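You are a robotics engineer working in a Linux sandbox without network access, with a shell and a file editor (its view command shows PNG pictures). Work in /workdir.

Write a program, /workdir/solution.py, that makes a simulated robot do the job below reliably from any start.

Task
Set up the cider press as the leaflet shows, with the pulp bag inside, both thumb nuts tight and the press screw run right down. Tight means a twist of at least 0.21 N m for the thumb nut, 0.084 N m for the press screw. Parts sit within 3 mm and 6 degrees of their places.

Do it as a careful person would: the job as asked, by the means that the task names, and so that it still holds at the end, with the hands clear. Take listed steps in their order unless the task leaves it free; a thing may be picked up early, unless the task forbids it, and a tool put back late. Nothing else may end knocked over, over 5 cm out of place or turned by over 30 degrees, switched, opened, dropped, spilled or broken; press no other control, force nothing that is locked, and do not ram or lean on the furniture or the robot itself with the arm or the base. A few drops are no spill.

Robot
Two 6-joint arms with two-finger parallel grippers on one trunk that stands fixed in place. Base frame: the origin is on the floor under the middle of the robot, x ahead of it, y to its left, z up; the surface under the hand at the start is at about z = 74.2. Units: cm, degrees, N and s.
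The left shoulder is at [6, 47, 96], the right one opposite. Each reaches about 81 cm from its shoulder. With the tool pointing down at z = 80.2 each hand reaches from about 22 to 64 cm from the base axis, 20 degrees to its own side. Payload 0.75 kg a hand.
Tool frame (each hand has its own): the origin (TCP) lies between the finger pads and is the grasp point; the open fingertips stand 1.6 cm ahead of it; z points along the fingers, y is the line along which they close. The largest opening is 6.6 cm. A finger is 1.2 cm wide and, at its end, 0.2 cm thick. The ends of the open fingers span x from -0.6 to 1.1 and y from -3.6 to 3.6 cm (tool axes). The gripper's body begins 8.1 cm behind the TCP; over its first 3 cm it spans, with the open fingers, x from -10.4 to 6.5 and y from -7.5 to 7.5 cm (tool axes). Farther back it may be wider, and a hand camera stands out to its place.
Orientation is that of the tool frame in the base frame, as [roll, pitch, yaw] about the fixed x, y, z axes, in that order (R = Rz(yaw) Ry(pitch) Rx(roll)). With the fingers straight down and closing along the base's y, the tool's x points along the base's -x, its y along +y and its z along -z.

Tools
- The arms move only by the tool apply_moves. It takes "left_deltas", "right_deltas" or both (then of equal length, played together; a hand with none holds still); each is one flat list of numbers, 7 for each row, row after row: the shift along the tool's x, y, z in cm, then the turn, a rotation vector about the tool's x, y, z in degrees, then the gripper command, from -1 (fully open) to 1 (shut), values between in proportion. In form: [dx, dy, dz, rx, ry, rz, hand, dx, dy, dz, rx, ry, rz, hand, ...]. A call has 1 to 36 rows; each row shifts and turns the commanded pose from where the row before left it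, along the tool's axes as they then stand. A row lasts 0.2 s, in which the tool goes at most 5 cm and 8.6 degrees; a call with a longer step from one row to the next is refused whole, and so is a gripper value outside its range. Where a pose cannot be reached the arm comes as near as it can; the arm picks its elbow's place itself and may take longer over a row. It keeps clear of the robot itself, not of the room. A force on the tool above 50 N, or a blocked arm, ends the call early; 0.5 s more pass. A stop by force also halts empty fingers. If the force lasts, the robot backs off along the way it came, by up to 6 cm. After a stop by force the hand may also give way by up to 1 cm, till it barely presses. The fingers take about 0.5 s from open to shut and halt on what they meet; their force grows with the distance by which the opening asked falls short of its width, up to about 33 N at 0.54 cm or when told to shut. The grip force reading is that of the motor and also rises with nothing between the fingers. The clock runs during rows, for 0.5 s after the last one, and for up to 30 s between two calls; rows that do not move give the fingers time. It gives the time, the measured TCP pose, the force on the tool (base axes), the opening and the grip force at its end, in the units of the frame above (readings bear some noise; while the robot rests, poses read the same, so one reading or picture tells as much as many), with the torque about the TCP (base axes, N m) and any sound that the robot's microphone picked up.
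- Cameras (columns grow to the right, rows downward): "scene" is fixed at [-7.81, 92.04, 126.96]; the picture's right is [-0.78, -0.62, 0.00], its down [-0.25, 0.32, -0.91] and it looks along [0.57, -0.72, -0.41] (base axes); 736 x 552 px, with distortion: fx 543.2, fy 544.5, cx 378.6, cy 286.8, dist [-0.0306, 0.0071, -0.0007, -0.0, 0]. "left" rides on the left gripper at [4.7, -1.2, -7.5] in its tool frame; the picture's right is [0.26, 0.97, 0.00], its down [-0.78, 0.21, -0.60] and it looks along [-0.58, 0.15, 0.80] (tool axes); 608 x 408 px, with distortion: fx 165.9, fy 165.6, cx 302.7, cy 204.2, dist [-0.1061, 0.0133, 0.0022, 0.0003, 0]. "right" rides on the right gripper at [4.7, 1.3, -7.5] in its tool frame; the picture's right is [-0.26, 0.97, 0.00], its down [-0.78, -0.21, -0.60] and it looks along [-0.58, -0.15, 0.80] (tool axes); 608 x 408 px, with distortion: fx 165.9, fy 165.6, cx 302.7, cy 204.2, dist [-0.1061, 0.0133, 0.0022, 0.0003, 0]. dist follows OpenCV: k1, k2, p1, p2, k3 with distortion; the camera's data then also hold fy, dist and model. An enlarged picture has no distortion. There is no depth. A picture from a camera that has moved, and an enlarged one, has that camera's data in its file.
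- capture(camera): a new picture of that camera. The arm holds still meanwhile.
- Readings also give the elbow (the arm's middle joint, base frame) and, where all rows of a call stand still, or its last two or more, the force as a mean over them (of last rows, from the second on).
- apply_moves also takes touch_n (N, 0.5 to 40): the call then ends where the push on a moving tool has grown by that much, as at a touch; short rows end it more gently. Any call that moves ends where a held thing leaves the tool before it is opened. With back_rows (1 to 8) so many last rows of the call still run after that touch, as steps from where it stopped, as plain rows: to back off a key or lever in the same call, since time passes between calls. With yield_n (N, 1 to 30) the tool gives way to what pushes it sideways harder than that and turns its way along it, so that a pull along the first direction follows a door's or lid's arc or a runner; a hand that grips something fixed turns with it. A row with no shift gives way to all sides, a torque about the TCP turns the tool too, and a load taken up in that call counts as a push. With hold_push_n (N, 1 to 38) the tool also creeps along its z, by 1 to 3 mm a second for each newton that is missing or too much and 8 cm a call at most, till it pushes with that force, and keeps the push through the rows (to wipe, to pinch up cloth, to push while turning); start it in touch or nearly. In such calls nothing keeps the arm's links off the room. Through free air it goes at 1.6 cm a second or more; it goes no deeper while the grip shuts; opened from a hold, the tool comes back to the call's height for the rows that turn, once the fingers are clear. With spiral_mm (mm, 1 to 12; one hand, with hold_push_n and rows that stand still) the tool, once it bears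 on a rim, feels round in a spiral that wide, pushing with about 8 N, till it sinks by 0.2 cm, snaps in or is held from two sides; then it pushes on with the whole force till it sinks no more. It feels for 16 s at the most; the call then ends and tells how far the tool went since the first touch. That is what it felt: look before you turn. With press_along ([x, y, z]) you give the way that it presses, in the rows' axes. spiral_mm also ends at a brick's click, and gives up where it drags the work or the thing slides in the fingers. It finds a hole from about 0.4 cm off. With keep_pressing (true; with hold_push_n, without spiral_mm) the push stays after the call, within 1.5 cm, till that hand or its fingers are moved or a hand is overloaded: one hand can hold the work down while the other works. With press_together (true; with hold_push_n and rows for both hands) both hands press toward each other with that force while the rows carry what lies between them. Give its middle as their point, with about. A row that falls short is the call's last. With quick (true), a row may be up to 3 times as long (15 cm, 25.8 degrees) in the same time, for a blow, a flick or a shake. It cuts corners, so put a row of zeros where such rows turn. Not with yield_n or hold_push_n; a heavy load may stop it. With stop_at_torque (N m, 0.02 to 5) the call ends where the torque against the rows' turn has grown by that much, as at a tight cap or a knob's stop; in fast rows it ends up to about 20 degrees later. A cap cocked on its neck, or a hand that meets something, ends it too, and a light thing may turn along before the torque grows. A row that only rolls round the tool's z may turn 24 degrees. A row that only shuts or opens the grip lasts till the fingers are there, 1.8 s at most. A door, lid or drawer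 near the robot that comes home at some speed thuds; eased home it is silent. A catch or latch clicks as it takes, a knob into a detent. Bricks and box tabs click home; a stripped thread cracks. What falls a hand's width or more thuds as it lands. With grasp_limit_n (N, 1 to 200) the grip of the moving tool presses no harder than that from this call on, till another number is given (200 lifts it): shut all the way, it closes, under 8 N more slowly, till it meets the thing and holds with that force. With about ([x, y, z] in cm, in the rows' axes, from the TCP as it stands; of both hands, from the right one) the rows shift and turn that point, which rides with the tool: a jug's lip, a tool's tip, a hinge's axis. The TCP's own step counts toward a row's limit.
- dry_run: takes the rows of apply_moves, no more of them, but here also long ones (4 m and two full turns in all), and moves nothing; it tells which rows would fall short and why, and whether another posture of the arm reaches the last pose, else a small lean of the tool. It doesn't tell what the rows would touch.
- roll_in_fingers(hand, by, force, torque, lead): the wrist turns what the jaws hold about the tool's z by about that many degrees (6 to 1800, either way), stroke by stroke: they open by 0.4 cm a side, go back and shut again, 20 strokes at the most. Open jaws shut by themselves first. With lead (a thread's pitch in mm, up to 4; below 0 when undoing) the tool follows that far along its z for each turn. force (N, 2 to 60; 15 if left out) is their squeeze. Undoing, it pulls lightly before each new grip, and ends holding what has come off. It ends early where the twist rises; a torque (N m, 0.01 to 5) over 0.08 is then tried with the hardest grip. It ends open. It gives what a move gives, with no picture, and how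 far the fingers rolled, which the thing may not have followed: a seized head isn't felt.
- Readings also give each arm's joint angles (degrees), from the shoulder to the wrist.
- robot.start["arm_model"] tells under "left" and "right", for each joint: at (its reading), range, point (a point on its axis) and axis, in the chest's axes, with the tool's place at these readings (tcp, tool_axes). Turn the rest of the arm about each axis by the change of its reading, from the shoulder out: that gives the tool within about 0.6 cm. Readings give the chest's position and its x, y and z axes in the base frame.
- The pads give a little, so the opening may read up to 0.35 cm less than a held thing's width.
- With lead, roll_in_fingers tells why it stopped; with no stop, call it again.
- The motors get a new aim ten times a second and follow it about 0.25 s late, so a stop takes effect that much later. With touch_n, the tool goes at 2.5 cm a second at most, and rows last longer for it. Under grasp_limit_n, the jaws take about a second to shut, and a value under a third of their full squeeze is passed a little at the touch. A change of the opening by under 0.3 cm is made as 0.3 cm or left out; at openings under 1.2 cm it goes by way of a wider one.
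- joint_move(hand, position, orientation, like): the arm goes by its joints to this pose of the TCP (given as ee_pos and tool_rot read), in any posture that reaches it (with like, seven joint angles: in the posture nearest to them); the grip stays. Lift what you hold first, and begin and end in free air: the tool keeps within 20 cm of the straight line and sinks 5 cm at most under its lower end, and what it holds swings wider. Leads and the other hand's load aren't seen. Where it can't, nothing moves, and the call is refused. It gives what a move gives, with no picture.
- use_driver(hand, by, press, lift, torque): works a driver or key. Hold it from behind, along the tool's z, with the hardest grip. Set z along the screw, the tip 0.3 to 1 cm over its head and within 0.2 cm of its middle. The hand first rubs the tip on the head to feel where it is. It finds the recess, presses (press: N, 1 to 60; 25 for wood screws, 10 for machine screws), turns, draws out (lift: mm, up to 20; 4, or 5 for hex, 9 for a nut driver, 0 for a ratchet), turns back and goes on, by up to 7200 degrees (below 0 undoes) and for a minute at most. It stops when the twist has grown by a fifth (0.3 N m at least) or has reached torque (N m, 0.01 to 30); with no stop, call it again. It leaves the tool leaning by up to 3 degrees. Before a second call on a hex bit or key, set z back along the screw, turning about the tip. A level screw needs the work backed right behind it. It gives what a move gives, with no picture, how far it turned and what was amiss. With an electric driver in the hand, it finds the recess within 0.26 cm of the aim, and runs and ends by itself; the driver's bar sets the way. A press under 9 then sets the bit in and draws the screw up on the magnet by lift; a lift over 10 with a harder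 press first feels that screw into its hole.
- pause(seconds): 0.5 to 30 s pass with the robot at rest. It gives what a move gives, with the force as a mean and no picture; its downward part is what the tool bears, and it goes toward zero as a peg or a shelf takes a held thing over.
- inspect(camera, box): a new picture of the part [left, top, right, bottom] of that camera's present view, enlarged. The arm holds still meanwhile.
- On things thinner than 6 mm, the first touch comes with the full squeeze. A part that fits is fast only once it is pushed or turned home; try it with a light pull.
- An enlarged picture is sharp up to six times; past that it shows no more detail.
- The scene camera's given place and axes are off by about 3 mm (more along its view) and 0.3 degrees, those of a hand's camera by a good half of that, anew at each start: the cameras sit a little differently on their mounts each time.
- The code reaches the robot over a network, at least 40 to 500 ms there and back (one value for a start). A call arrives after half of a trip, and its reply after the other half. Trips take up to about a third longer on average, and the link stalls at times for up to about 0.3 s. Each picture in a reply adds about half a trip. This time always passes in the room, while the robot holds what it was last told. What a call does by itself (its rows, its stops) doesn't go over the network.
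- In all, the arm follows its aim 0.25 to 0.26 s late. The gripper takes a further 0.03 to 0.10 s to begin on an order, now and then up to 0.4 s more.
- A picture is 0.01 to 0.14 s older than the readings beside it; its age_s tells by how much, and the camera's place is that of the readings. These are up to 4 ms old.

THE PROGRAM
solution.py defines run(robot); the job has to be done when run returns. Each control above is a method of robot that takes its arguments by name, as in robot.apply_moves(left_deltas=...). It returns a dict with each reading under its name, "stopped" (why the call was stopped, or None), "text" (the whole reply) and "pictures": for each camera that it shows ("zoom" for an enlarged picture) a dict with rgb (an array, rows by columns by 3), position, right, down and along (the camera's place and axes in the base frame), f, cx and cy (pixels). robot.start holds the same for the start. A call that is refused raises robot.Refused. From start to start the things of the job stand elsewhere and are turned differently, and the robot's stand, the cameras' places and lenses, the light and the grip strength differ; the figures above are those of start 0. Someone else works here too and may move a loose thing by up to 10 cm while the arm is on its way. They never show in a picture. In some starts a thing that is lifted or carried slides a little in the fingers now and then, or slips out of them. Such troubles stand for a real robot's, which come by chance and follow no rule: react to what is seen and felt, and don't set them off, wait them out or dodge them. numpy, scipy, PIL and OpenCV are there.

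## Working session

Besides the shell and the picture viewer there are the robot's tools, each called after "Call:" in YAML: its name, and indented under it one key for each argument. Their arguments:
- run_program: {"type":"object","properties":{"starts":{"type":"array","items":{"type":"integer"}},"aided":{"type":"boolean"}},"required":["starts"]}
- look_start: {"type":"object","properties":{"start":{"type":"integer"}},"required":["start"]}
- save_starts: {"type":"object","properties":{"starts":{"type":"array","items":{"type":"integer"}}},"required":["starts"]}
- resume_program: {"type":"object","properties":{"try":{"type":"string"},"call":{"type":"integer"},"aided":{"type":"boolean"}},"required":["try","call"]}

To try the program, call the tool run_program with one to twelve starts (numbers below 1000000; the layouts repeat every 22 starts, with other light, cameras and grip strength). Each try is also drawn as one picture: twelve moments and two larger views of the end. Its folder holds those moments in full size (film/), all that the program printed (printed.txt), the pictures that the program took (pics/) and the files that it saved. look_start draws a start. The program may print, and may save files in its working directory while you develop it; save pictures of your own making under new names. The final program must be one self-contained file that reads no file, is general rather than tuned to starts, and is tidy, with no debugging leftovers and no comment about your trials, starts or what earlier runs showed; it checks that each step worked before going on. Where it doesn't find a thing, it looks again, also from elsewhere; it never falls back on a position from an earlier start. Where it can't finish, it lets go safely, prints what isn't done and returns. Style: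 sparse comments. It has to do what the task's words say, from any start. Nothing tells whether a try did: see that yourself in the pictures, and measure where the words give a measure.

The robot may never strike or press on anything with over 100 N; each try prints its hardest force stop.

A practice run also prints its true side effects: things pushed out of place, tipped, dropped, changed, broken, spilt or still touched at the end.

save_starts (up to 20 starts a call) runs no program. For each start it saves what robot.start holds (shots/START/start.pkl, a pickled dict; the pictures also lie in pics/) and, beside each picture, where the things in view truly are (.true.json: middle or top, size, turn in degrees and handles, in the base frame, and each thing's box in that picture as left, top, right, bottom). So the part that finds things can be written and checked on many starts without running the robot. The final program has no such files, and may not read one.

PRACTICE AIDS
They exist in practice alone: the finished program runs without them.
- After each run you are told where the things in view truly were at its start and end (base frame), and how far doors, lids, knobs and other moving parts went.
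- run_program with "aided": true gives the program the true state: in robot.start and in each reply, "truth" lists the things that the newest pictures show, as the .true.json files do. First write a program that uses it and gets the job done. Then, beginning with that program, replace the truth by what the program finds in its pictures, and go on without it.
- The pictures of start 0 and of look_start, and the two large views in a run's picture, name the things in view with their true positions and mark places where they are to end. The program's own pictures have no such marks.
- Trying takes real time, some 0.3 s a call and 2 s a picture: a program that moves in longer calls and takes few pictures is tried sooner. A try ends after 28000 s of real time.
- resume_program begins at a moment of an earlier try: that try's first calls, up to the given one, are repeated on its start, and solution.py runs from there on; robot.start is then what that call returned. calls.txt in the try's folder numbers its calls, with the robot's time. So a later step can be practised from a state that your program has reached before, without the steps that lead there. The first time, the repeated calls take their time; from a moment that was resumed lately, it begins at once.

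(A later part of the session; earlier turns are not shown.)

```bash
cd /workdir && cat src/i_hands.py
```

```text
class Grip:
    """A hold on a part: the point between the pads, how far ahead of the TCP it lies, and the hand's axes."""

    def __init__(self, point, width, tilt=0.0, ahead=0.0, way=0.0, play=1.8, lie=np.eye(3), lean=0.0, skew=0.0,
                 favour=0.0):
        self.point, self.width, self.ahead, self.play = point, width, ahead, play
        self.axes = lie.T @ downward(point, tilt, way)[:3, :3]
        self.lean = shift(z=ahead) @ frame(turn([lean, 0, 0] + skew * downward(point, tilt)[2, :3])) @ shift(z=-ahead)
        self.cost = tilt / 25 + abs(lean) / 3 + abs(skew) / 10 - favour

    def pose(self, scale):
        return frame(self.axes, np.multiply(self.point, scale)) @ shift(z=-self.ahead) @ self.lean

    def way_back(self, T):
        across = (T @ inv(self.lean))[:3, 1]
        return -T[:3, 2] if T[2, 2] > -0.52 else unit(UP - across * across[2])

    def opening(self, scale):
        return min(self.width * scale + self.play, 6.6)


def low_grip(y, floor, width, tilt, favour=0.0):
    """A grip whose fingertips just clear the floor."""
    return Grip((0, y, floor + 0.25 + 0.6 * np.cos(tilt * RAD) + np.sin(tilt * RAD)), width, tilt, 1.05, favour=favour)


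def cross_grips(rest, points, axis, width, tilts=(0, 15, 30, 45, 56)):
    """Grips from above across a limb, along this axis, of a part that rests thus."""
    return [Grip(at(inv(rest), [x, y, max(z, low_grip(0, 0, 0, tilt).point[2])]), width, tilt, 1.05,
                 heading(rest[:3, axis]) + way, 1.3 + abs(skew) / 12, rest[:3, :3], skew=skew)
            for x, y, z in at(rest, points) for tilt in tilts for way in (0, 180) for skew in about(28 * (tilt > 40), 28)]


TILTS = (0, 15, 30)
# The grips by which the left hand fits each part, and all those by which a hand can take it.
GRIPS = {"stave": [Grip((0, 0, STAVE_LENGTH - 0.3), 0.96, 15, way=180, play=2.0)],
         "hoop": [low_grip(y, 0.65, 1.65, tilt) for tilt in TILTS for y in (-5.6, 5.6)],
         "bag": [low_grip(0, 9.7, 1.9, tilt, tilt / 7) for tilt in (*TILTS, 42, 52)],
         "plate": [low_grip(0, 0.85, 4.28, tilt) for tilt in TILTS],
         "beam": [low_grip(0, 0, 2.92, tilt) for tilt in TILTS]
         + [Grip((0, 0, 1.15), 2.92, ahead=1.05, play=1.2, lean=lean) for lean in (-11, 11)],
         "nut": [low_grip(0, 0, 2.9, 0)],
         "screw": [Grip((0, 0, 0), 2.68, ahead=0.8)]}
HANDLES = {"stave": GRIPS["stave"] + [Grip((0, 0, STAVE_LENGTH - 6.5), 0.96, 62, play=2.0, favour=6)]
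           + [Grip((0, 0, STAVE_LENGTH - 0.9), width, tilt, 1.05, way, 1.3, favour=-1.5)
              for width, way in ((0.96, 0), (2.5, 90)) for tilt in (-18, 0, 18)]
           + [grip for rest, width in zip(RESTS["stave"], (2.5, 0.96))
              for grip in cross_grips(rest, [(0, 0, z) for z in (4.5, 2.6, 1.0)], 2, width)],
           "hoop": GRIPS["hoop"] + cross_grips(RESTS["hoop"][1], [(0, 6.33, 0.6)], 0, 0.25, TILTS),
           "bag": GRIPS["bag"],
           "plate": GRIPS["plate"] + [low_grip(0, 0.85, 4.28, 45)],
           "beam": GRIPS["beam"] + [grip for rest, width in zip(RESTS["beam"], (2.92, 1.5, 2.92))
                                    for grip in cross_grips(rest, [(-7, 0, 0.75), (7, 0, 0.75)], 0, width, (25, 45))],
           "nut": [low_grip(0, 0, 2.9, tilt) for tilt in (*TILTS, 40, 52)],
           "screw": [grip for spin in (-7, 7) for points, axis, width in (([(0, 0, z) for z in (-6, -7.5, -8.7)], 2, 1.22),
                                                                          ([(x, 0, 0) for x in (-3.1, 3.1)], 0, 0.8))
                     for grip in cross_grips(lying(85, 0, spin, 1.34), points, axis, width)]}


class Hands(Bench):
    def best_turn(self, arm, part, T, G, opening, rise=3.0, ignore=(), roll=None, step=0):
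        """Merit of the best of the part's like turns at T, for a hand that holds it at G, and that turn."""
        best = (-1000, -1000, np.eye(4))
        for like in part.likes(step):
            E = T @ like @ G
            if E[2, 2] < -0.25:
                merit = self.merit(arm, E, (part, *ignore), opening) + min(arm.spare(moved(E, rise * UP)) - 5, 0)
                merit -= 0 if roll is None else abs(arm.joints_for(E)[5] - roll) / 3
                strain = 0.3 * part.heavy * norm(flat(at(E, [0, 0, -arm.links[2]]) - arm.shoulder))
                best = max(best, (merit - strain, merit, like), key=lambda choice: choice[0])
        return best[1:]

    def rate(self, arm, part, T, grip):
        return self.best_turn(arm, part, T, grip.pose(self.scale), grip.opening(self.scale), ignore=self.belief.arms)[0]

    def plan_grip(self, arm, part, grips, goal=None, rise=3.0):
        """The best grip for taking the part from where it is and setting it at the goal, and the merit of taking it."""
        best = (-np.inf, -np.inf, None)
        for grip in sorted(grips, key=lambda grip: grip.cost):
            if best[0] > -1.5 - grip.cost:
                break
            merit = self.rate(arm, part, part.pose(), grip)
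            score = merit - grip.cost + 3 * min(merit + 5, 0)
            if goal is not None and score > best[0]:
                score += self.best_turn(arm, part, goal, grip.pose(self.scale), grip.width + 0.8, rise, self.belief.arms)[0]
            best = max(best, (score, merit, grip), key=lambda choice: choice[0])
        return best[1:]

    def close_in(self, arm, T, point=(0, 0, 0), tolerance=0.1, way=UP):
        """Comes down to T in shrinking steps, until the point of the hand is over its place."""
        arm.glide(moved(T, 0.6 * way), 1.5)
        for _ in range(6):
            arm.glide(T, 1.0)
            miss = at(T, point) - at(arm.pose(), point)
            log("close_in", miss, gap(arm.pose(), T)[3:])
            if norm(miss - 0.7 * way * (miss @ way)) < tolerance:
                break

    def shut_on(self, arm, part, width):
        arm.fingers(0)
        log("grip", part.name, arm.opening, width * self.scale)
        if not -0.65 < arm.opening - width * self.scale < (0.6 if part is self.bag else 0.35):
            raise Trouble(f"the {arm.side} hand missed the {part.name}")
        arm.held = arm.opening

    def attach(self, arm, part, grip):
        """Shuts the hand on the part, which the pads centre."""
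        self.shut_on(arm, part, grip.width)
        G = grip.pose(self.scale) @ inv(grip.lean)
        slip, across = gap(G, inv(part.pose()) @ arm.pose()), G[:3, 1]
        slip = np.r_[slip[:3] - across * (slip[:3] @ across), across * (slip[3:] @ across)]
        part.put(arm, inv(nudge(G, slip)), IN_HAND)

    def sight(self, arm, part, doubt=NUDGED):
        """Checks from where the hand is that the part, and what carries it, is still there."""
        parts = [part] + [part.parent] * isinstance(part.parent, Part)
        parts[-1].doubt(doubt * [1, 1, 1, 1, 1, parts[-1].period > 0])
        shares = self.belief.observe(arm, arm.picture(part.body(), 20), parts, 0.45)
        if shares[part] < 0.45:
            lost = parts[-1] if shares[parts[-1]] < 0.45 else part
            lost.known = False
            raise Trouble(f"the {lost.name} is not where it was")

    def pick(self, arm, part, grip):
        G, opening = grip.pose(self.scale), grip.opening(self.scale)
        merit, like = self.best_turn(arm, part, part.pose(), G, opening)
        if merit < -12:
            raise Trouble(f"the {arm.side} hand cannot get at the {part.name}")
        part.relabel(like)
        arm.grip, way = 1 - opening / 3.3, grip.way_back(part.pose() @ G)
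        posture = arm.joints_for(part.pose() @ G)
        for back in [5 * way + 7 * UP] * (part.parent is self.rack and arm is self.right) + [5 * way]:
            self.travel(arm, arm.within(moved(part.pose() @ G, back)), posture)
            self.sight(arm, part)
        self.close_in(arm, moved(part.pose() @ G, 2.2 * way), tolerance=0.2, way=way)
        self.sight(arm, part, JOGGED)
        self.close_in(arm, part.pose() @ G, (0, 0, 1), 0.12, way)
        if arm.off(part.pose() @ G) > 0.7:
            raise Trouble(f"the {arm.side} hand does not get down to the {part.name}")
        on_table = part.body()[:, 2].min() < self.table + 0.5
        self.attach(arm, part, grip)
        if part.heavy and on_table:
            self.draw_in(arm)
        way = self.way_up(arm, arm.pose()) if on_table else UP
        lift = next((k for k in (3.5, 7, 10) if self.clearance(arm, moved(arm.pose(), k * way)) > 0.3), 13)
        arm.glide(arm.within(moved(arm.pose(), lift * way)), 1.2)

    def draw_in(self, arm):
        """Slides a heavy load toward the shoulder, which cannot raise it at full stretch."""
        T, home = moved(arm.pose(), 0.8 * UP), flat(arm.shoulder - arm.pose()[:3, 3])
        steps = [k * bearing(heading(home) + a) for a in about(60, 15) for k in (3, 6, 9, 12)]
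        free = [d for d in steps if arm.spare(moved(T, d)) > 3 and self.clearance(arm, T, sweep=np.linspace(0, d, 6)[1:]) > 1]
        if free and norm(home) > 52:
            arm.glide(moved(T, min(free, key=lambda d: max(norm(home - d), 50) + 0.05 * norm(d))), 2.0)

    def let_go(self, arm, part, parent, sigma, play=0.8, rise=4.0):
        ground = shift(z=self.table) if parent is None else parent.pose()
        part.put(parent, inv(ground) @ part.pose(), sigma)
        arm.fingers(arm.held + play)
        arm.glide(arm.within(moved(arm.pose(), rise * UP)), 1.5)

    def check_hold(self, arm, part, marks=(), points=None):
        """Looks at a held part, with the marks beside it, and follows it if it has slid in the fingers."""
        belief, T = self.belief, part.local()
        part.doubt(IN_HAND)
        x, P = belief.x.copy(), belief.P.copy()
        share, *others = belief.observe(arm, arm.picture(part.body() if points is None else points, 14), [part, *marks]).values()
        if marks and max(others) < 0.4:
            self.base.known = False
            raise Trouble("the base is not where it was")
        if share < 0.62:
            first = (share + 0.08, belief.x, belief.P)
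            belief.x, belief.P = x, P
            part.doubt(3 * IN_HAND)
            guesses = [gap(T, frame(turn([0, a, 0])) @ T) for a in about(40, 8)]
            share = belief.best_fit(arm, arm.picture(part.body(), 45), [part, *marks], part.slot, guesses)
            log("slid", part.name, first[0] - 0.08, share, gap(T, part.local()))
            share, belief.x, belief.P = max(first, (share, belief.x, belief.P), key=lambda fit: fit[0])
        if share < 0.4:
            raise Trouble(f"the {part.name} does not show in the {part.parent.side} hand")

    def lower(self, arm, part, goal, depth, marks=(), push=0.4, foot=(0, 0, 0), roll=None, rim=0.0):
        """Lowers the held part to goal(), a seat this deep; gives how far it stayed above it.

        A shallow seat that seems to be missed is compared with its rim, which is felt that far aside."""
        twist = self.best_turn(arm, part, goal(), inv(part.local()), arm.held + 0.8, depth + 1.5, (), roll, 5 * bool(roll))[1]

        def hand(height, aside=0):
            return moved(goal() @ twist @ inv(part.local()), height * UP + aside)

        def sink(height, aside=0, **options):
            arm.glide(hand(height, aside), 0.5, free=False, **options)
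            return (at(part.pose(), foot) - at(goal() @ twist, foot))[2]

        self.travel(arm, arm.within(hand(depth + 2.0)))
        mouth, stuck = depth - 0.45 if depth else np.inf, False
        for attempt, aside in enumerate([0, 0, 0, *circle(0.15, 4)]):
            self.base.doubt(JOGGED)
            for height, tolerance in ((1.1, 0.3), (0.4, 0.08)):
                self.check_hold(arm, part, marks, np.r_[part.body(), part.body(goal())])
                self.close_in(arm, hand(depth + height, aside), at(part.local(), foot), tolerance)
            short = sink(max(depth - 0.9, -push), aside)
            log("lower", part.name, attempt, short, depth, gap(arm.pose(), hand(short)), arm.force)
            if short < mouth:
                if short > 1.2:
                    short = sink(0.6, touch_n=12)
                if short < 1.8 and depth > 0.9 - push:
                    short = sink(-push)
                log("seated", part.name, short, gap(arm.pose(), hand(short)), arm.force)
                if short < 0.6 or stuck:
                    return short
                stuck = True
            arm.glide(hand(depth + 1.1), 1.0)
            if rim and not attempt:
                aside = rim * arm.pose()[:3, 1]
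                self.close_in(arm, hand(depth + 0.4, aside), at(part.local(), foot), 0.15)
                mouth = sink(depth - 0.9, aside) - 0.25
                log("rim", mouth + 0.25, arm.force)
                arm.glide(hand(depth + 1.1, aside), 1.0)
        raise Trouble(f"the {part.name} does not go in")

    def set_down(self, arm, part, spot):
        self.lower(arm, part, lambda: shift(z=self.table) @ spot, 0, push=0.25)
        self.let_go(arm, part, None, ON_TABLE)
        self.lay(part, spot)
        self.sight(arm, part, JOGGED)

    def apart(self, H, G):
        """The room between two hands that hold a part at H and G."""
        P = at(inv(H) @ G, self.left.shape(4))
        return min(solid.distance(P).min() + (solid not in BODY) for solid in BODY + OPEN_FINGERS)

    def passing(self, part):
        """The grips from which the left hand can take the part over."""
        holds = [like @ grip.pose(self.scale) for like in part.likes() for grip in GRIPS[part.name]]
        return [grip for grip in self.handles(part) if any(self.apart(grip.pose(self.scale), G) > 1.5 for G in holds)]

    def handles(self, part):
        """The grips that touch the part with the pads alone."""
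        return [grip for grip in HANDLES[part.name] if grip in GRIPS[part.name]
                or part.distance(at(grip.pose(self.scale), self.left.shape(grip.width * self.scale + 0.5)), np.eye(4)) > 0]

    def meeting(self, part):
        """Where both hands have room to hold the part that is in the right one, its like turn and the left's grip."""
        left, right = self.left, self.right
        holds = [(min(self.apart(inv(part.local() @ like), grip.pose(self.scale)) - 2, 0), like, grip)
                 for grip in GRIPS[part.name] for like in part.likes()]
        edge, choices, best = cv2.distanceTransform(self.top, cv2.DIST_L2, 5), [], (-30, None)
        for room, like, grip in sorted(holds, key=lambda hold: -hold[0])[:4]:
            H, G = inv(part.local() @ like), grip.pose(self.scale)
            for lean, x, y, way in product((0, 15, 30, 50, 70, 90), (25, 30, 35), (-3, 3), (75, 100)):
                R = rz(way) @ turn([0, lean, 0]) @ rz(-heading(H[:3, 2]))
                T = frame(R, [x, y, self.table + 30] - R @ G[:3, 3])
                spare = min(room, left.spare(T @ G @ shift(z=-6)) - 4, right.spare(T @ H @ shift(z=-7)))
                swing = angle(part.pose()[:3, :3] @ like[:3, 2], T[:3, 2])
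                choices.append((10 * spare - swing / 30 + 0.2 * min(edge[cells(T[:3, 3])] - 12, 0), T, like, grip, H, G))
        for merit, T, like, grip, H, G in sorted(choices, key=lambda choice: -choice[0]):
            if merit > best[0]:
                merit += self.merit(right, T @ H, [left]) + self.merit(left, T @ G, [right, part])
                best = max(best, (merit, (T, like, grip)), key=lambda choice: choice[0])
        if best[1] is None:
            raise Trouble(f"the {part.name} cannot be handed over")
        return best[1]

    def hand_over(self, part):
        """The right hand holds the part at a place between the arms, and the left grips it there."""
        left, right = self.left, self.right
        place, like, grip = self.meeting(part)
        part.relabel(like)
        G, left.grip = grip.pose(self.scale), 1 - grip.opening(self.scale) / 3.3
        self.park(left, 16 if part.name in ("stave", "screw") else 35)
        self.travel(right, place @ inv(part.local()))
        self.travel(left, part.pose() @ G @ shift(z=-5.5))
        part.doubt(IN_HAND * 1.7)
        for back in (2.6, 0):
            self.check_hold(left, part)
            T = part.pose() @ G @ shift(z=-back)
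            self.close_in(left, T, tolerance=0.3 if back else 0.12, way=UP if T[2, 2] < -0.8 else -T[:3, 2])
        self.attach(left, part, grip)
        right.fingers(right.held + 2.2)
        right.glide(right.pose() @ shift(z=-7))
        self.travel(right, max((moved(right.pose(), [0, -10, z]) for z in (0, 4, 8)), key=lambda T: min(self.clearance(right, T), 3)))

    def spot_for(self, part, user, wanted, barred=np.inf):
        """An arm and its grips to lay the part on a free place from which the user takes it by a wanted grip, and that place."""
        if part.parent in self.belief.arms:
            G = inv(part.local())
            movers = [(part.parent, [Grip(G[:3, 3] / self.scale, part.parent.held, play=0.8, lie=turn([0, 180, 0]) @ G[:3, :3].T)])]
        else:
            movers = [(arm, [grip for grip in self.handles(part) if self.rate(arm, part, part.pose(), grip) > -6])
                      for arm in (user, self.other(user))]
        others = np.concatenate([p.body() for p in self.belief.known if p is not part])
        edge = cv2.distanceTransform(self.top, cv2.DIST_L2, 5)
        room, away = np.minimum(np.minimum(distances(others) - 2.2, barred - 2.5), edge - 2), distances(part.body())
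        grid = np.mgrid[24:70, -55:65, 0:1].reshape(3, -1).T
        spare = np.array([user.stretch(p + (self.table + 3) * UP) for p in grid])

        def tilt(rest, grip):
            return min(angle((rest @ like @ grip.pose(1))[:3, 2], -UP) for like in part.likes(90 * (not part.period)))

        for rest in part.rests():
            takes = [grip for grip in wanted if tilt(rest, grip) < 65]
            able = [(arm, [grip for grip in grips if tilt(rest, grip) < 70]) for arm, grips in movers]
            choices, tried = [], []
            for a in range(0, 360, 360 if rest[2, 2] ** 2 > 0.9 and not part.period else 30) if takes else ():
                T = frame(rz(heading(part.pose()[:3, 0]) + a)) @ rest
                T = moved(T, -flat(part.body(T).mean(0)))
                under = cells(grid[:, None] + part.body(T))
                least = room[under].min(1)
                cost = away[under].max(1) - 3 * np.minimum(least, 2.5) - 1.2 * np.minimum(spare, 4)
                good = (least >= 0) & (spare > 1 - max(tilt(rest, grip) for grip in takes) / 4) & (spare < 30)
                choices += [(c, a % 180 if rest[2, 2] > 0.9 else a, p, T) for c, p in zip(cost[good], grid[good])]
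            for _, a, p, T in sorted(choices, key=lambda choice: choice[0]):
                if len(tried) < 40 and all(a != b or norm(p - q) > 2.5 for b, q in tried):
                    tried.append((a, p))
                    goal = moved(T, p + self.table * UP)
                    for arm, grips in able:
                        if self.can_hold(arm, part, goal, grips) and self.can_hold(user, part, goal, takes):
                            return arm, part, moved(T, p), grips
        return None

    def can_hold(self, arm, part, T, grips):
        return any(self.rate(arm, part, T, grip) > -4.5 for grip in grips)

    def shift_part(self, arm, part, spot, grips):
        self.park(self.other(arm))
        if part.parent is not arm:
            self.pick(arm, part, self.plan_grip(arm, part, grips, moved(spot, self.table * UP))[1])
        self.set_down(arm, part, spot)

    def fetch(self, part, goal, rise=3.0):
        """Gets the part into the left hand: at once, from the right hand, or after laying it in a better place."""
        left, right, wanted = self.left, self.right, GRIPS[part.name]
        if not part.known:
            self.find_again(part, [goal])
        for _ in range(6):
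            if part.parent is right:
                self.hand_over(part)
            if part.parent is left:
                return
            arm, (merit, grip) = left, self.plan_grip(left, part, wanted, goal, rise)
            passing = self.passing(part) if merit < -5.5 else []
            other = self.plan_grip(right, part, passing)
            if other[0] > merit:
                arm, (merit, grip) = right, other
            move = merit < -5.5 and (self.spot_for(part, left, wanted) or self.spot_for(part, right, passing)
                                     or self.spot_for(part, right if part is self.screw else left, self.handles(part)))
            log("fetch", part.name, arm.side, merit, bool(move))
            if move:
                self.shift_part(*move)
            elif merit > -12:
                self.park(self.other(arm), 16 if arm is right and part.point()[1] < -12 else 35)
                self.pick(arm, part, grip)
            else:
                break
        raise Trouble(f"no hand can get at the {part.name}")

    def towed(self, hitch, way):
        """The base's poses, centimetre by centimetre, while its rim is drawn along a line at this bearing."""
        rim, axle = (flat(self.base.point(*r * bearing(hitch))) for r in (RIM, -3.5))
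        for _ in range(36):
            along = unit(rim - axle)
            yield frame(rz(heading(along) - hitch), rim - RIM * self.scale * along + self.table * UP)
            rim, axle = rim + bearing(way), rim - (RIM + 3.5) * self.scale * along

    def rim_hold(self, T, hitch, flip):
        """The left hand on the rim of a base at T, leaning as far as its reach demands."""
        tip = at(T, (RIM * bearing(hitch) + 2.6 * UP) * self.scale)
        for lean in range(0, 26, 2):
            R = turn(lean * bearing(heading(tip - self.left.shoulder) - 90)) @ T[:3, :3]
            E = frame(R, tip) @ downward((0, 0, 1.65), 0, hitch + flip)
            if self.left.spare(moved(E, 3 * UP)) > 6:
                break
        return E

    def tows(self, lack):
        """Ways to draw the base until nothing lacks, the cheapest first, with the parts that must make way."""
        costs = {self.plate: 1.5, self.hoop: 2, self.beam: 2, self.bag: 2, **dict.fromkeys(self.nuts, 1)}
        things = [p for p in self.aboard(None) if p is not self.base]
        home, now, found = heading(self.left.shoulder - self.base.point()), distances(self.base.body()), []
        for hitch in (*range(-165, -100, 12), *range(-75, -10, 12), *range(15, 80, 12), *range(105, 170, 12)):
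            facing = heading(self.base.pose()[:3, 0]) + hitch
            for way in facing + np.arange(-50, 51, 10) if abs(wrap(facing - home)) < 75 else ():
                track = list(self.towed(hitch, way))
                end = next((k for k, T in enumerate(track) if lack(T) < -0.8), None)
                if not end:
                    continue
                swept = np.concatenate([self.base.body(T) for T in track[1:end + 1]])
                lane = distances(swept)
                blockers = [p for p in things if lane[cells(p.body())].min() < min(2.2, now[cells(p.body())].min())]
                if self.on_top(swept) and all(p in costs for p in blockers):
                    found += [(sum(costs[p] for p in moving) + end / 15 + abs(way - facing) / 40, hitch, track[:end + 1], moving, swept)
                              for moving in (blockers, blockers + [self.bag])[:1 + (self.bag in set(things) - set(blockers))]]
        return sorted(found, key=lambda tow: tow[0])

    def plan_tow(self, lack):
        left, base = self.left, self.base
        aboard = [base, self.right] + self.aboard(base)
        for _, hitch, track, blockers, swept in self.tows(lack):
            choices = []
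            for flip in (-90, 90):
                poses = [self.rim_hold(T, hitch, flip) for T in track[::3] + track[-1:]]
                own = min(base.distance(at(E, BODY_CLOUD), T) for E, T in zip(poses, track[::3] + track[-1:]))
                choices.append((min(self.merit(left, E, aboard + blockers, 2.2) for E in poses) + 20 * min(own - 1.2, 0),
                                flip, np.concatenate([at(E, BODY_CLOUD) for E in poses])))
            merit, flip, hand = max(choices, key=lambda choice: choice[0])
            if merit < -5:
                continue
            moves, places = [], {part: part.start for part in blockers}
            for part in sorted(blockers, key=lambda p: -np.ptp(p.points[:, :2])):
                barred = np.r_[swept, hand[hand[:, 2] < part.body()[:, 2].max() + 2.5], right_of(0)]
                move = self.spot_for(part, left, GRIPS[part.name], distances(barred))
                if move is None:
                    break
                moves.append(move)
                part.start = move[2]
            for part, start in places.items():
                part.start = start
            if len(moves) == len(blockers):
                return hitch, flip, track, moves
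        raise Trouble("the base cannot be brought within reach")

    def draw(self, hitch, flip, track):
        """Draws the base along the track by its rim, with as much force as it turns out to need."""
        left, base = self.left, self.base
        poses = [self.rim_hold(T, hitch, flip) for T in track]
        way, pull, press, done = unit(flat(gap(poses[0], poses[-1]))), 15.0, 6.0, 0
        for end in (*range(1, len(poses) - 1, 3), len(poses) - 1):
            force = pull * way - (press + 0.5 * pull * np.tan(angle(poses[end][:3, 2], -UP) * RAD)) * UP
            stopped = left.follow([left.pulling(E, force) for E in poses[done:end + 1]], free=False, grasp_limit_n=10 + 0.6 * pull)
            lag, rise = gap(left.pose(), poses[end])[:3] @ np.c_[way, -UP]
            log("towed", end, pull, lag, left.force, left.opening, gap(left.pose(), poses[end])[2:])
            pull, press, done = float(np.clip(pull + 8 * lag, 0, 40)), np.clip(press + 10 * (rise + 0.05), 2, 20), end
            if stopped or lag > 3:
                break
        base.put(None, moved(track[done], -self.table * UP), [1.5, 1.5, 0.1, 0.2, 0.2, 5])
        left.glide(left.pose(), 1.0, free=False)
        return track[:done + 1]

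    def tow(self, lack):
        """Draws the base toward the left arm until lack(its pose) is gone."""
        left, base = self.left, self.base
        for _ in range(12):
            if lack(base.pose()) <= 0.5:
                return
            hitch, flip, track, moves = self.plan_tow(lack)
            log("tow", hitch, len(track), track[-1][:3, 3], flip, [(m[0].side, m[1].name, m[2][:2, 3]) for m in moves])
            for move in moves:
                self.shift_part(*move)
            self.park(self.right)
            left.fingers(2.2)
            self.travel(left, self.viewpoint(left, base))
            self.sight(left, base)
            if norm(base.point() - track[0][:3, 3]) > 1.5:
                continue
            self.travel(left, moved(self.rim_hold(base.pose(), hitch, flip), 3.5 * UP))
            self.sight(left, base)
            self.close_in(left, moved(self.rim_hold(base.pose(), hitch, flip), 1.8 * UP), tolerance=0.25)
            self.close_in(left, self.rim_hold(base.pose(), hitch, flip), tolerance=0.25)
            left.fingers(0, 16)
            log("rim", left.opening)
            track = self.draw(hitch, flip, track)
            left.fingers(2.2)
            left.glide(left.within(moved(left.pose(), 4 * UP)), 1.5)
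            left.glide(left.within(moved(left.pose(), 15 * UP)))
            self.travel(left, self.viewpoint(left, base))
            guesses = [gap(track[-1], T @ frame(rz(a))) for T in track[::-3] for a in about(16, 8)]
            self.belief.best_fit(left, left.picture(np.r_[base.body(), base.body(track[0])], 10), [base], base.slot, guesses)
            self.sight(left, base, JOGGED)
            log("base at", base.point(), heading(base.pose()[:3, 0]), heading(track[-1][:3, 0]), lack(base.pose()))
        raise Trouble("the base does not come within reach")
```

```bash
cd /workdir && cat src/j_job.py
```

```text
# ---------------------------------------------------------------- the job

BASKET_TOP = POCKET_FLOOR + STAVE_LENGTH + 0.23
BAG_LEVEL, PLATE_LEVEL = 2.55, 12.5
NUT_TORQUE, SCREW_TORQUE = 0.21, 0.084


class Job(Hands):
    def __init__(self, robot):
        super().__init__(robot)
        self.failures, self.friction = dict.fromkeys(self.staves, 0), 0.03

    def lack(self, T):
        """Centimetres by which the left arm falls short of the work on a base at T."""
        points = [*circle(5.33, 10, RING_TOP + STAVE_LENGTH + 1), (-POST, 0, STUD_TOP + 3), (POST, 0, STUD_TOP + 3),
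                  (0, 0, POST_TOP + 2.8 + SCREW_LENGTH)]
        return -min(map(self.left.stretch, at(T, np.array(points) * self.scale)))

    def make_room(self):
        """Moves the nuts out of the middle of the table and draws the base there."""
        for nut in sorted(self.nuts, key=lambda nut: -nut.point()[1]) * 2:
            move = nut.point()[1] < 32 and (self.spot_for(nut, self.left, GRIPS["nut"], distances(right_of(34)))
                                            or self.spot_for(nut, self.left, HANDLES["nut"][:3]))
            if move:
                self.shift_part(*move)
        self.tow(self.lack)

    def place(self, seat):
        return self.base.pose() @ self.base.sized(seat)

    def tap(self, part, point):
        """Presses on a point of the part with the shut fingers."""
        left = self.left
        left.fingers(0)
        poses = [frame(left.aimed(point, tilt, 0, roll), point) @ shift(-0.2, 0, -1.65) for tilt in (0, 15) for roll in about(90, 30)]
        T = max(poses, key=lambda T: self.merit(left, moved(T, 2 * UP)))
        self.travel(left, moved(T, 2.5 * UP))
        self.close_in(left, moved(T, 0.8 * UP), tolerance=0.15)
        left.glide(moved(T, -2 * UP), 0.5, free=False, touch_n=12)
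        log("tap", part.name, (left.pose() - T)[2, 3], left.force)
        left.glide(left.within(moved(T, 4 * UP)), 1.5)
        left.fingers(4)

    def misfit(self, part, seat):
        """How far the part is from its seat, in the base's axes, and by how many degrees it is askew."""
        T = inv(self.base.pose()) @ part.pose()
        d = min((gap(self.base.sized(seat), T @ like) for like in part.likes(2 * (not part.period))), key=lambda d: norm(d[3:]))
        return d[:3], norm(d[3:])

    def check_seat(self, part, seat, tops):
        """Looks whether the part is in its seat, and presses it home on the highest of its tops if it stands proud."""
        left, base, left_at = self.left, self.base, part.pose()
        for attempt in range(4):
            part.put(base, frame(rz(heading(part.local()[:3, 0])), seat[:3, 3] * self.scale), 1.5 * SEATED)
            if attempt:
                self.travel(left, self.viewpoint(left, part))
            seated, view = part.local(), left.picture(part.body(), 30)
            share = self.belief.observe(left, view, [part, base])[part]
            likeness = Sight(left, view).likeness(left, [part])
            log("check_seat", part.name, attempt, share, likeness, *self.misfit(part, seat))
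            if share < (0.55 if part is self.bag else 0.7) or likeness < 0.1:
                if not attempt:
                    continue
                part.known = False
                self.find_again(part, [left_at])
            d, askew = self.misfit(part, seat)
            if norm(flat(d)) < 0.6 and abs(d[2]) < 0.45 and askew < 4:
                return part.put(base, seated, SEATED)
            if norm(flat(d)) > 0.8 or askew > 7 or attempt == 3:
                break
            left_at = part.pose()
            self.tap(part, max((part.point(*top) for top in tops), key=lambda p: p[2]))
            part.put(base, seated, SEATED)
        raise Trouble(f"the {part.name} is not in its seat")

    def mount(self, part, seat, mouth, tops, marks=()):
        """Takes the part to its seat on the base, which it enters at the height of the mouth, and checks it there."""
        depth = (mouth - seat[2, 3]) * self.scale
        self.fetch(part, self.place(seat), depth + 1.5)
        self.lower(self.left, part, lambda: self.place(seat), depth, [self.base, *marks])
        self.let_go(self.left, part, self.base, 4 * SEATED)
        self.check_seat(part, seat, tops)

    def fit_stave(self, pocket):
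        """Takes a stray stave before those in the rack, and those from the right; one that has proved hard comes last."""
        stave = min(self.failures, key=lambda s: (s not in self.left.load() + self.right.load(), self.failures[s] // 2,
                                                  s.parent is self.rack, round(s.start[0, 3] / 2) * self.rack.pose()[1, 0]))
        try:
            self.mount(stave, pocket @ shift(z=POCKET_FLOOR), RING_TOP, [(0, 0, 0), (0, 0, STAVE_LENGTH)])
        except Trouble as trouble:
            self.failures[stave] += not isinstance(trouble, Dropped) and stave.parent is not self.base
            raise
        del self.failures[stave]

    def tighten(self, torque):
        """Turns on by degrees with the hardest grip; tells whether the part bears the torque, with some to spare."""
        left, wanted, felt = self.left, 1.3 * torque + 0.04 + self.friction, [0]
        left.fingers(0)
        while min(felt[-2:]) < wanted and len(felt) < (30 if max(felt) > torque else 10) and left.command[5] < 171:
            left.roll(left.command[5] + np.clip((wanted - left.torque) / 0.06, 0.6, 2))
            log("probe", left.command[5] - left.q[5], left.q[5], left.torque)
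            felt.append(left.torque)
        left.roll(left.q[5] + left.play[5])
        return min(felt[-2:]) >= wanted or np.median(felt[-9:]) > 1.15 * torque + 0.02 + self.friction

    def take_again(self, part, lowest):
        """Grips a part on its thread anew, with the wrist turned back."""
        left, grip = self.left, GRIPS[part.name][0]
        G, left.grip = grip.pose(self.scale), 1 - grip.opening(self.scale) / 3.3
        part.relabel(self.best_turn(left, part, part.pose(), G, grip.opening(self.scale), roll=-150)[1])
        if norm((part.pose() @ G - left.pose())[:3, 3]) > 4:
            self.travel(left, moved(part.pose() @ G, 2.5 * UP))
        else:
            left.roll(left.joints_for(part.pose() @ G)[5])
            self.friction += 0.3 * (abs(left.torque) - self.friction)
        self.base.doubt(JOGGED)
        if not self.look(left, [part, self.beam, self.base]):
            part.known = False
            raise Trouble(f"the {part.name} is not on its thread")
        log("height", part.local()[:3, 3] / self.scale, self.friction)
        self.close_in(left, moved(part.pose() @ G, max(lowest * self.scale - part.local()[2, 3], 0) * UP), tolerance=0.15)
        self.shut_on(left, part, grip.width)
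        left.glide(moved(left.pose(), -0.15 * UP), 1.0, free=False)

    def run_down(self, part, x, mouth, lowest, length, rim, torque):
        """Enters the part's tip, this far below it, in its thread, and turns it down until it bears the torque."""
        left, base, grip = self.left, self.base, GRIPS[part.name][0]
        if not (part.known and part.parent is base):
            seat = shift(x, 0, mouth - 0.6 + length)
            self.fetch(part, self.place(seat))
            self.park(self.right)
            self.lower(left, part, lambda: self.place(seat), 0.6, [base, self.beam], 0.3, -length * self.scale * UP, -150, rim)
            part.put(base, inv(base.pose()) @ part.pose(), SEATED)
        for count in range(30):
            if left.grip < 1:
                self.take_again(part, lowest)
            hold = inv(left.pose()) @ part.pose()
            stopped = left.roll(155, 12, stop_at_torque=0.12, grasp_limit_n=16)
            log("stroke", part.name, count, stopped, left.q[5], left.torque, left.opening, left.force, left.pose()[:3, 3])
            tight = (stopped or left.torque > 0.12) and self.tighten(torque)
            now = inv(base.pose()) @ left.pose() @ hold
            part.put(base, frame(rz(heading(now[:3, 0])), [x * self.scale, 0, now[2, 3]]),
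                     [0.04, 0.04, 0.15, 0.5, 0.5, 8 * (part.period > 0)])
            left.fingers(grip.opening(self.scale))
            if tight or part is self.screw:
                left.glide(left.within(moved(left.pose(), 2.4 * UP)), 1.5)
            if tight:
                self.look(left, [part, self.beam, base])
                log("tight at", part.local()[2, 3] / self.scale - lowest)
                return
        raise Trouble(f"the {part.name} does not come tight")

    def steps(self):
        yield "finding the base", self.calibrate
        yield "finding the kit", self.find_kit
        yield "drawing the base within reach", self.make_room
        for k, pocket in enumerate(POCKETS):
            yield f"stave {k + 1}", self.fit_stave, pocket
        yield "the hoop", self.mount, self.hoop, shift(z=BASKET_TOP - HOOP_HEIGHT), BASKET_TOP - 0.23, circle(5.6, 12, HOOP_HEIGHT)
        yield "the pulp bag", self.mount, self.bag, shift(z=BAG_LEVEL), BASKET_TOP, [(0, 0, 11.87)], [self.hoop]
        yield "the plate", self.mount, self.plate, shift(z=PLATE_LEVEL), BASKET_TOP, circle(1.5, 6, 2.7), [self.hoop]
        yield "the beam", self.mount, self.beam, shift(z=POST_TOP), STUD_TOP, circle(8, 2, BEAM_HEIGHT)
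        for k, x in enumerate((POST, -POST)):
            yield f"thumb nut {k + 1}", self.run_down, self.nuts[k], x, STUD_TOP, POST_TOP + BEAM_HEIGHT, 0, 0.9, NUT_TORQUE
        yield ("the press screw", self.run_down, self.screw, 0, POST_TOP + 1.84, PLATE_LEVEL + 2.7 + SCREW_LENGTH,
               SCREW_LENGTH, 1.15, SCREW_TORQUE)
        yield "clearing the hands", self.free_hands

    def free_hands(self):
        """Lets go of what stands firm, draws both hands back and sets down what they carry."""
        arms = sorted(self.belief.arms, key=lambda arm: len(arm.load()))
        for arm in arms:
            if arm.grip == 1 and not arm.load():
                arm.fingers(arm.opening + 1.3)
        for arm in arms:
            try:
                if self.bag not in arm.load():
                    self.park(arm)
            except Trouble:
                arm.glide(arm.within(moved(arm.pose() @ shift(z=-3), 6 * UP)), 1.5)
                self.park(arm)
        if self.back < np.inf and not self.base.known:
            self.find_again(self.base)
        for arm in arms:
            for part in arm.load():
                move = self.spot_for(part, arm, self.handles(part))
                if move:
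                    self.shift_part(*move)

    def recover(self):
        self.free_hands()
        if self.back < np.inf:
            for part in (self.rack, self.hoop, self.bag, self.plate, self.beam, *self.nuts, self.screw):
                if not part.known:
                    self.find_again(part)
            if self.aboard(self.base):
                self.tow(lambda T: self.lack(T) - 1)

    def persist(self, step, *arguments, tries=12):
        """Does a step, and after a mishap puts things right and begins it again; tells whether it is done."""
        for attempt in range(tries):
            try:
                if attempt:
                    self.recover()
                step(*arguments)
                return True
            except Exception as mishap:
                log("MISHAP", mishap)
                print(f"{mishap}.")
        return False


def run(robot):
    job = Job(robot)
    steps = list(job.steps())
    while steps and job.persist(*steps[0][1:]):
        steps.pop(0)
    if steps:
        job.persist(job.free_hands, tries=1)
        print("Not done:", ", ".join(step[0] for step in steps))
    else:
        print("The press is set up.")
```

```bash
cd /workdir && cat src/h_bench.py
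```

```text
# ---------------------------------------------------------------- moving, looking and handling

ON_TABLE = np.array([0.7, 0.7, 0.2, 0.4, 0.4, 4.0])
IN_HAND = np.array([0.15, 0.06, 0.15, 1.0, 1.5, 1.0])
ANYHOW = np.array([0.5, 0.5, 0.4, 7.0, 7.0, 7.0])
NUDGED = np.array([0.5, 0.5, 0.03, 0.05, 0.05, 2.0])
JOGGED = np.array([0.08, 0.08, 0.05, 0.03, 0.03, 0.4])
SEATED = np.array([0.08, 0.08, 0.08, 0.4, 0.4, 1.0])


def downward(p, tilt=0.0, way=0.0):
    return frame(rz(way) @ turn([0, 180 - tilt, 0]), p)


def about(limit, step):
    return sorted(range(-limit, limit + 1, step), key=abs)


def cells(P):
    """Where points lie on a chart of the table, 1 cm a cell."""
    return tuple(np.moveaxis(np.clip(np.round(P[..., :2]).astype(int) + [0, 70], 0, [99, 149]), -1, 0))


def distances(P):
    chart = np.ones((100, 150), np.uint8)
    chart[cells(P)] = 0
    return cv2.distanceTransform(chart, cv2.DIST_L2, 5)


def right_of(y):
    return np.mgrid[0:100, -70:y, 0:1].reshape(3, -1).T


class Bench:
    def __init__(self, robot):
        self.belief = belief = Belief(74.2)
        self.left, self.right = Arm(robot, belief, "left"), Arm(robot, belief, "right")
        self.base = Part(belief, "base", base_solids(), 4.4, 180)
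        self.rack = Part(belief, "rack", rack_solids(), 2.0, 180)
        self.staves = [Part(belief, "stave", stave_solids(), STAVE_LENGTH, 180, two_ended=True) for _ in SLOTS]
        self.hoop = Part(belief, "hoop", hoop_solids(), HOOP_HEIGHT)
        self.bag = Part(belief, "bag", bag_solids(), 9.6, heavy=True)
        self.plate = Part(belief, "plate", plate_solids(), 0.8)
        self.beam = Part(belief, "beam", beam_solids(), BEAM_HEIGHT, 180)
        self.nuts = [Part(belief, "nut", nut_solids(), NUT_HEIGHT, two_ended=True) for _ in range(2)]
        self.screw = Part(belief, "screw", screw_solids(), 1.3, 180)
        self.holder = Part(belief, "holder", holder_solids(), 3.73, 90)
        self.top, self.back, self.surveys = None, np.inf, 0

    table = property(lambda self: self.belief.table)
    scale = property(lambda self: self.belief.scale)

    def other(self, arm):
        return self.left if arm is self.right else self.right

    def aboard(self, carrier):
        return [part for part in self.belief.known if part.parent is carrier]

    def clearance(self, arm, T, ignore=(), opening=None, sweep=(0,)):
        P = at(T, arm.shape(opening))
        P = np.concatenate([P + d for d in sweep])
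        things = [part for part in self.belief.known if part.parent is not arm] + [self.other(arm)]
        x, y, z = P.T
        leaflet = np.maximum(self.back + 0.55 * (z - self.table) - x, 14 - y) + 1
        deck, shoulders = np.maximum(x - 18.2, z - 83.4), np.hypot(x - 6, np.abs(y) - 47) - 8
        return min(np.min([z - self.table + 0.55, x - 3, leaflet, deck, shoulders]),
                   *(thing.distance(P) for thing in things if thing not in ignore))

    def merit(self, arm, T, ignore=(), opening=None):
        """0 for a pose with room to come and go, falling below -10 for one that is out of reach or touches something."""
        q = arm.joints_for(T)
        spare = arm.room(q)
        if spare < 0:
            return spare - 100
        clear = self.clearance(arm, T, ignore, opening, (0, 3 * UP, 8 * UP, -5 * T[:3, 2]))
        return 20 * min(clear - 0.5, 0) + min(clear - 2, 0) + min(spare - 20, 0) / 10 - abs(q[5]) / 150

    def way_up(self, arm, T):
        """The step, a centimetre high, by which the hand best rises from T."""
        def clear(way):
            return min(self.clearance(arm, T, sweep=[k * way for k in (3, 6, 9, 13)]), 2.5) - norm(flat(way))

        return UP if clear(UP) > 2 else max([UP, *(UP + circle(0.4, 8))], key=clear)

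    def routes(self, arm, ends, like):
        """Ways up, across and down: first the direct ones, from the lowest on, then those that swerve."""
        (start, _, _), (T, _, _) = ends
        low, high = sorted((start[2, 3], T[2, 3]))
        for aside in (None, *circle(8, 6)):
            for level in (*np.arange(low, high - 3, 7), *(high + np.array([0, 4, 8, 12, 17, 23]))):
                A, B = (arm.within(moved(E, (level - E[2, 3]) * up)) if level > E[2, 3] else E for E, _, up in ends)
                path = [arm.q] + (arm.line(A) if norm(A[:3, 3] - start[:3, 3]) > 0.5 else [])
                q = arm.joints_for(B, like)
                if aside is not None:
                    middle = (path[-1] + q) / 2
                    path += arm.arc(arm.joints_for(arm.within(moved(arm.pose(middle), aside)), middle), path[-1])
                path += arm.arc(q, path[-1])
                path += arm.line(T, start=q) if norm(B[:3, 3] - T[:3, 3]) > 0.5 else []
                if all(np.abs(a - b).max() < 30 or a[4] * b[4] < 0 for a, b in zip(path, path[1:])):
                    yield 0.01 * max(level - high, 0) + 0.3 * (aside is not None), path

    def travel(self, arm, T, like=None):
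        """Goes to T by the lowest way that keeps clear of everything."""
        ends = [(E, self.clearance(arm, E), self.way_up(arm, E)) for E in (arm.pose(), T)]
        best = (-0.85, None)
        for cost, path in self.routes(arm, ends, arm.joints_for(T, like)) if ends[1][1] > 0 else ():
            rooms = [arm.room(q, wrist=-90) for q in path]
            worst = min(0, min(rooms) - min(2, rooms[0], rooms[-1]))
            for pose in map(arm.pose, path[1:]):
                if worst - cost <= best[0]:
                    break
                wanted = min(3.0, *(0.8 * clear - 0.2 + norm((pose - E)[:3, 3] * [0.35, 0.35, 0.1]) for E, clear, _ in ends))
                worst = min(worst, (self.clearance(arm, pose) - wanted) / max(wanted, 0.5))
            best = max(best, (worst - cost, path), key=lambda choice: choice[0])
            if worst >= 0 and best[1] is path or cost >= 0.3 > -best[0]:
                break
        if best[1] is None:
            raise Trouble(f"no clear way for the {arm.side} arm")
        if best[0] < -0.3: log("tight way", best[0])
        if arm.follow(best[1][1:]):
            raise Trouble(f"the {arm.side} arm was stopped")

    def park(self, arm, aside=35):
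        T = downward([26, aside * np.sign(arm.shoulder[1]), self.table + 34], 0, -90 * (aside < 35))
        if arm.off(T) > 3:
            self.travel(arm, T)

    def look(self, arm, parts, points=None, needed=0.4):
        """Takes a close picture and fits the parts; tells whether the first of them is there."""
        view = arm.picture(parts[0].body() if points is None else points, 14)
        return self.belief.observe(arm, view, parts, needed)[parts[0]] >= needed

    def calibrate(self):
        """Finds the base and learns each arm's errors from a round of looks at it."""
        belief, base = self.belief, self.base
        self.park(self.right)
        for arm, side in ((self.left, 1), (self.right, -1)):
            self.travel(arm, downward([36, 3 + 6 * side, 106], 28, -12 * side))
            if not base.known:
                self.find_base(arm)
            spread, views = belief.P.copy(), []
            for distance, tilt, swerve, roll in ((42, 30, 0, 0), (36, 28, 0, 25), (34, 30, 30, 65), (34, 30, -30, 10),
                                                 (32, 20, -20, -50), (32, 15, 0, -95), (34, 42, 15, -20)):
                self.travel(arm, arm.lookout(base.point(z=5), distance, tilt, swerve * side, roll * side))
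                views.append((arm.picture(at(base.pose(), circle(11, 8, 4)), 12), arm.q))
                belief.best_fit(arm, views[-1][0], [base], arm.offsets, about(8 * (len(views) < 3), 4))
            belief.P, shares = spread, []
            for view, arm.q in views:
                belief.fade(arm.flex, 0.4, arm.FLEX)
                shares.append(belief.observe(arm, view, [base])[base])
            if np.median(shares) < 0.6:
                raise Trouble("the base does not show clearly")
            self.park(arm)

    def find_base(self, arm):
        for _ in range(3):
            sight = Sight(arm, arm.picture())
            score, T = sight.candidates(self.base, BENCH, 1)[0]
            if score > 0.7:
                self.base.put(None, T, [3, 3, 0.01, 0.05, 0.05, 6])
                if self.belief.best_fit(arm, sight.view, [self.base], self.base.slot, range(0, 180, 12)) > 0.6:
                    return
            self.base.known = False
            self.travel(arm, moved(arm.pose(), [0, 14 if arm.pose()[1, 3] < 12 else -26, 0]))
        raise Trouble("the base is not to be seen")

    def survey(self):
        """Wide pictures of the whole table, each time from other places."""
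        sights, jog = [], 4 * bool(self.surveys) * bearing(130 * self.surveys)
        self.surveys += 1
        for arm, side in ((self.right, -1), (self.left, 1)):
            self.park(self.other(arm))
            for x, y, tilt in ((32, 10, 8), (50, 16, 38), (52, 36, 38), (31, 40, 6)):
                self.travel(arm, arm.within(downward(jog + [x, y * side, self.table + 31], tilt)))
                sights.append(Sight(arm, arm.picture()))
        return sights

    def scout(self, point):
        """The arm that is to look at this point, with the other one out of its way."""
        arm = self.left if point[1] > -6 else self.right
        if self.other(arm).pose()[1, 3] * np.sign(arm.shoulder[1]) > -28:
            self.park(self.other(arm))
        return arm

    def viewpoint(self, arm, part):
        middle = part.body().mean(0)
        size = np.linalg.norm(part.body() - middle, axis=1).max()
        poses = [arm.lookout(middle, 17 + 1.2 * size + back, tilt, swerve)
                 for back in (0, 6, 12) for tilt, swerve in ((12, 0), (22, 50), (22, -50))]
        seen = [np.mean(first_hit(self.belief.placed(arm)[:-2], at(T, arm.lens[:3, 3]), part.body() - at(T, arm.lens[:3, 3]))[2]
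                        == self.belief.known.index(part)) for T in poses]
        merits = [self.merit(arm, T) + 4 * share - 0.1 * k for k, (T, share) in enumerate(zip(poses, seen))]
        return poses[int(np.argmax(merits))]

    def confirm(self, arm, part, T):
        """Looks closely at where the part seems to lie, and keeps it there if it does."""
        belief = self.belief
        self.lay(part, T)
        viewpoint, part.known = self.viewpoint(arm, part), False
        if self.merit(arm, viewpoint) < -8:
            return False
        self.travel(arm, viewpoint)
        x, P, part.known = belief.x.copy(), belief.P.copy(), True
        view = arm.picture(part.body(), 16)
        share = belief.best_fit(arm, view, [part], part.slot, about(90, 6) if part is self.base else about(8 * (part.period > 0), 4))
        view.T = arm.camera()
        likeness = min(Sight(arm, view).likeness(arm, parts) for parts in [[part]] + [self.aboard(part)] * (part is self.rack) if parts)
        log("confirm", part.name, part.point(), share, likeness)
        if share < 0.45 or share + 2 * min(likeness, 0.25) < 1:
            belief.x, belief.P, part.known = x, P, False
        return part.known

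    def lay(self, part, T):
        """Takes the part to lie at T on the table."""
        if part is self.screw or not any(np.allclose(T[2], rest[2], atol=0.01) for rest in part.rests()):
            part.put(None, T, ANYHOW)
        else:
            part.put(None, T, ON_TABLE * [1, 1, 1, 1, 1, part.period > 0 or abs(T[2, 2]) < 0.9])

    def pick_out(self, part, sights, zone=BENCH):
        """Tries the likeliest places for the part in the sights."""
        found = sorted((c for sight in sights for c in sight.candidates(part, zone)), key=lambda c: -c[0])
        tried = []
        for score, T in found:
            on_table = self.top[cells(T[:3, 3] + circle(np.ptp(part.points[:, 0]) / 2 + 4, 24))].mean() > 0.4
            if score > 0.6 and on_table and len(tried) < 7 and all(norm(T[:3, 3] - p) > 2.5 for p in tried):
                tried.append(T[:3, 3])
                log("candidate", part.name, score)
                if self.confirm(self.scout(T[:3, 3]), part, T):
                    for sight in sights:
                        sight.cover([(part.solids, part.pose(), self.scale)])
                    return True
        return False

    def guesses(self, part, sights, zone, height, step):
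        """Poses for a part that may have fallen, by its colour in the sights; the likeliest first."""
        P = np.stack(np.meshgrid(*(np.arange(*ends, step) for ends in (*zone.T, (-0.2, height))), indexing="ij"), -1)
        volume = np.mean([sight.odds(part.solids[0].material, P + self.table * UP) for sight in sights], 0)
        volume[cv2.dilate(self.top, np.ones((5, 5)))[cells(P)] == 0] = -0.5
        found = [c for rest in part.rests() for c in likely_poses(part, volume, P[0, 0, 0], step, rest)]
        found = sorted(found + likely_poses(part, volume, P[0, 0, 0], step, count=4), key=lambda c: -c[0])
        log("guesses", [round(s, 2) for s, _ in found])
        return [T for score, T in found if score > found[0][0] - 0.3]

    def trial(self, arm, part, T, sights):
        """Fits the part to all the sights from T on; gives the shares of its edges and colours that agree."""
        belief, q, results = self.belief, arm.q, []
        self.lay(part, T)
        for sight in sights + sights[:1]:
            arm.q = sight.q
            belief.fade(arm.flex, 0.5, arm.FLEX)
            share = belief.observe(arm, sight.view, [part], 0.35)[part]
            results.append((share, sight.likeness(arm, [part, *self.aboard(part)])))
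        arm.q = q
        log("trial", part.name, part.body().mean(0), part.pose()[2, :3], np.round(results, 2).T.tolist())
        return np.mean(sorted(results[1:])[-3:], 0)

    def search(self, part, middle, hints=()):
        """Looks from several sides for the part near this point; tells whether it is found."""
        belief, arm, sights = self.belief, self.scout(middle), []
        ground = flat(middle) + (self.table + 2) * UP
        if not arm.load():
            arm.grip = -1.0
        for tilt, swerve in ((8, 0), (32, 75), (38, 0), (32, -75)):
            poses = [arm.lookout(ground, distance, tilt, swerve, -0.6 * swerve) for distance in (32, 38, 44)]
            T = next((T for T in poses if self.clearance(arm, T) > 3 and arm.spare(T) > 3), None)
            if T is not None:
                self.travel(arm, T)
                sights.append(Sight(arm, arm.picture(ground + circle(16, 8))))
        zone = middle[:2] + [[-20, -20], [20, 20]]
        poses = [moved(T, -self.table * UP) for T in hints]
        if part not in self.staves:
            poses += [sight.candidates(part, zone, 1)[0][1] for sight in sights]
        if part not in (self.screw, self.hoop, self.base, self.rack):
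            poses += self.guesses(part, sights, zone, 19, 0.5)
        x, P = belief.x, belief.P
        best = (0, x, P, part.parent, part.start, False)
        for T in poses:
            belief.x, belief.P = x.copy(), P.copy()
            share, likeness = self.trial(arm, part, T, sights)
            if share > 0.45 and likeness > 0.25 and share + likeness > best[0]:
                best = (share + likeness, belief.x, belief.P, None, part.start, True)
        _, belief.x, belief.P, part.parent, part.start, part.known = best
        log("search", part.name, best[0], part.body().mean(0), part.pose()[2, :3])
        return part.known

    def find_again(self, part, hints=()):
        """Looks for a part that is not where it was: first around that place, then all over the table."""
        if self.search(part, part.body().mean(0), [part.pose(), *hints]):
            return
        sights, tried = self.survey(), []
        if part not in self.staves and self.pick_out(part, sights):
            return
        for T in self.guesses(part, sights, BENCH, 9, 0.7):
            middle = part.body(T).mean(0)
            if len(tried) < 3 and all(norm(middle - p) > 8 for p in tried):
                tried.append(middle)
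                if self.search(part, middle):
                    return
        raise Trouble(f"the {part.name} is not to be found")

    def find_kit(self):
        sights = self.survey()
        P = np.mgrid[0:100, -70:80, 0:1][..., 0].transpose(1, 2, 0) + self.table * UP
        self.top = np.uint8(cv2.blur(np.float32(sum(sight.table_votes(P) for sight in sights)), (3, 3)) > 0)
        for stave, slot in zip(self.staves, SLOTS):
            stave.put(self.rack, stave.sized(slot), [0.08, 0.08, 0.05, 1.0, 1.0, 1.5])
        for part in (self.beam, self.plate, self.hoop, self.bag, *self.nuts, self.rack, self.screw):
            if not part.known and not self.pick_out(part, sights):
                raise Trouble(f"the {part.name} is not to be found")
        self.pick_out(self.holder, sights, self.screw.point()[:2] + [[-18, -18], [18, 18]])
        self.chart_table(self.top)
        self.park(self.right)

    def chart_table(self, light):
        """Charts the free table: light, of a piece with where the kit lies, and short of the leaflet behind it."""
        known = np.concatenate([part.body()[:, 1::-1] for part in self.belief.known]) + [70, 0]
        outline = cv2.convexHull(np.int32(known.round()))
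        self.back = max(part.body()[:, 0].max() for part in (self.hoop, self.bag, self.plate)) + 2
        light[int(self.back):, 84:] = 0
        light = cv2.morphologyEx(cv2.fillConvexPoly(light, outline, 1), cv2.MORPH_OPEN, np.ones((7, 7)))
        pieces = cv2.connectedComponents(light)[1]
        self.top = cv2.fillConvexPoly(np.uint8(pieces == pieces[cells(self.base.point())]), outline, 1)

    def on_top(self, P):
        """Whether the table is under all these points."""
        return bool(self.top[cells(P)].all())
```

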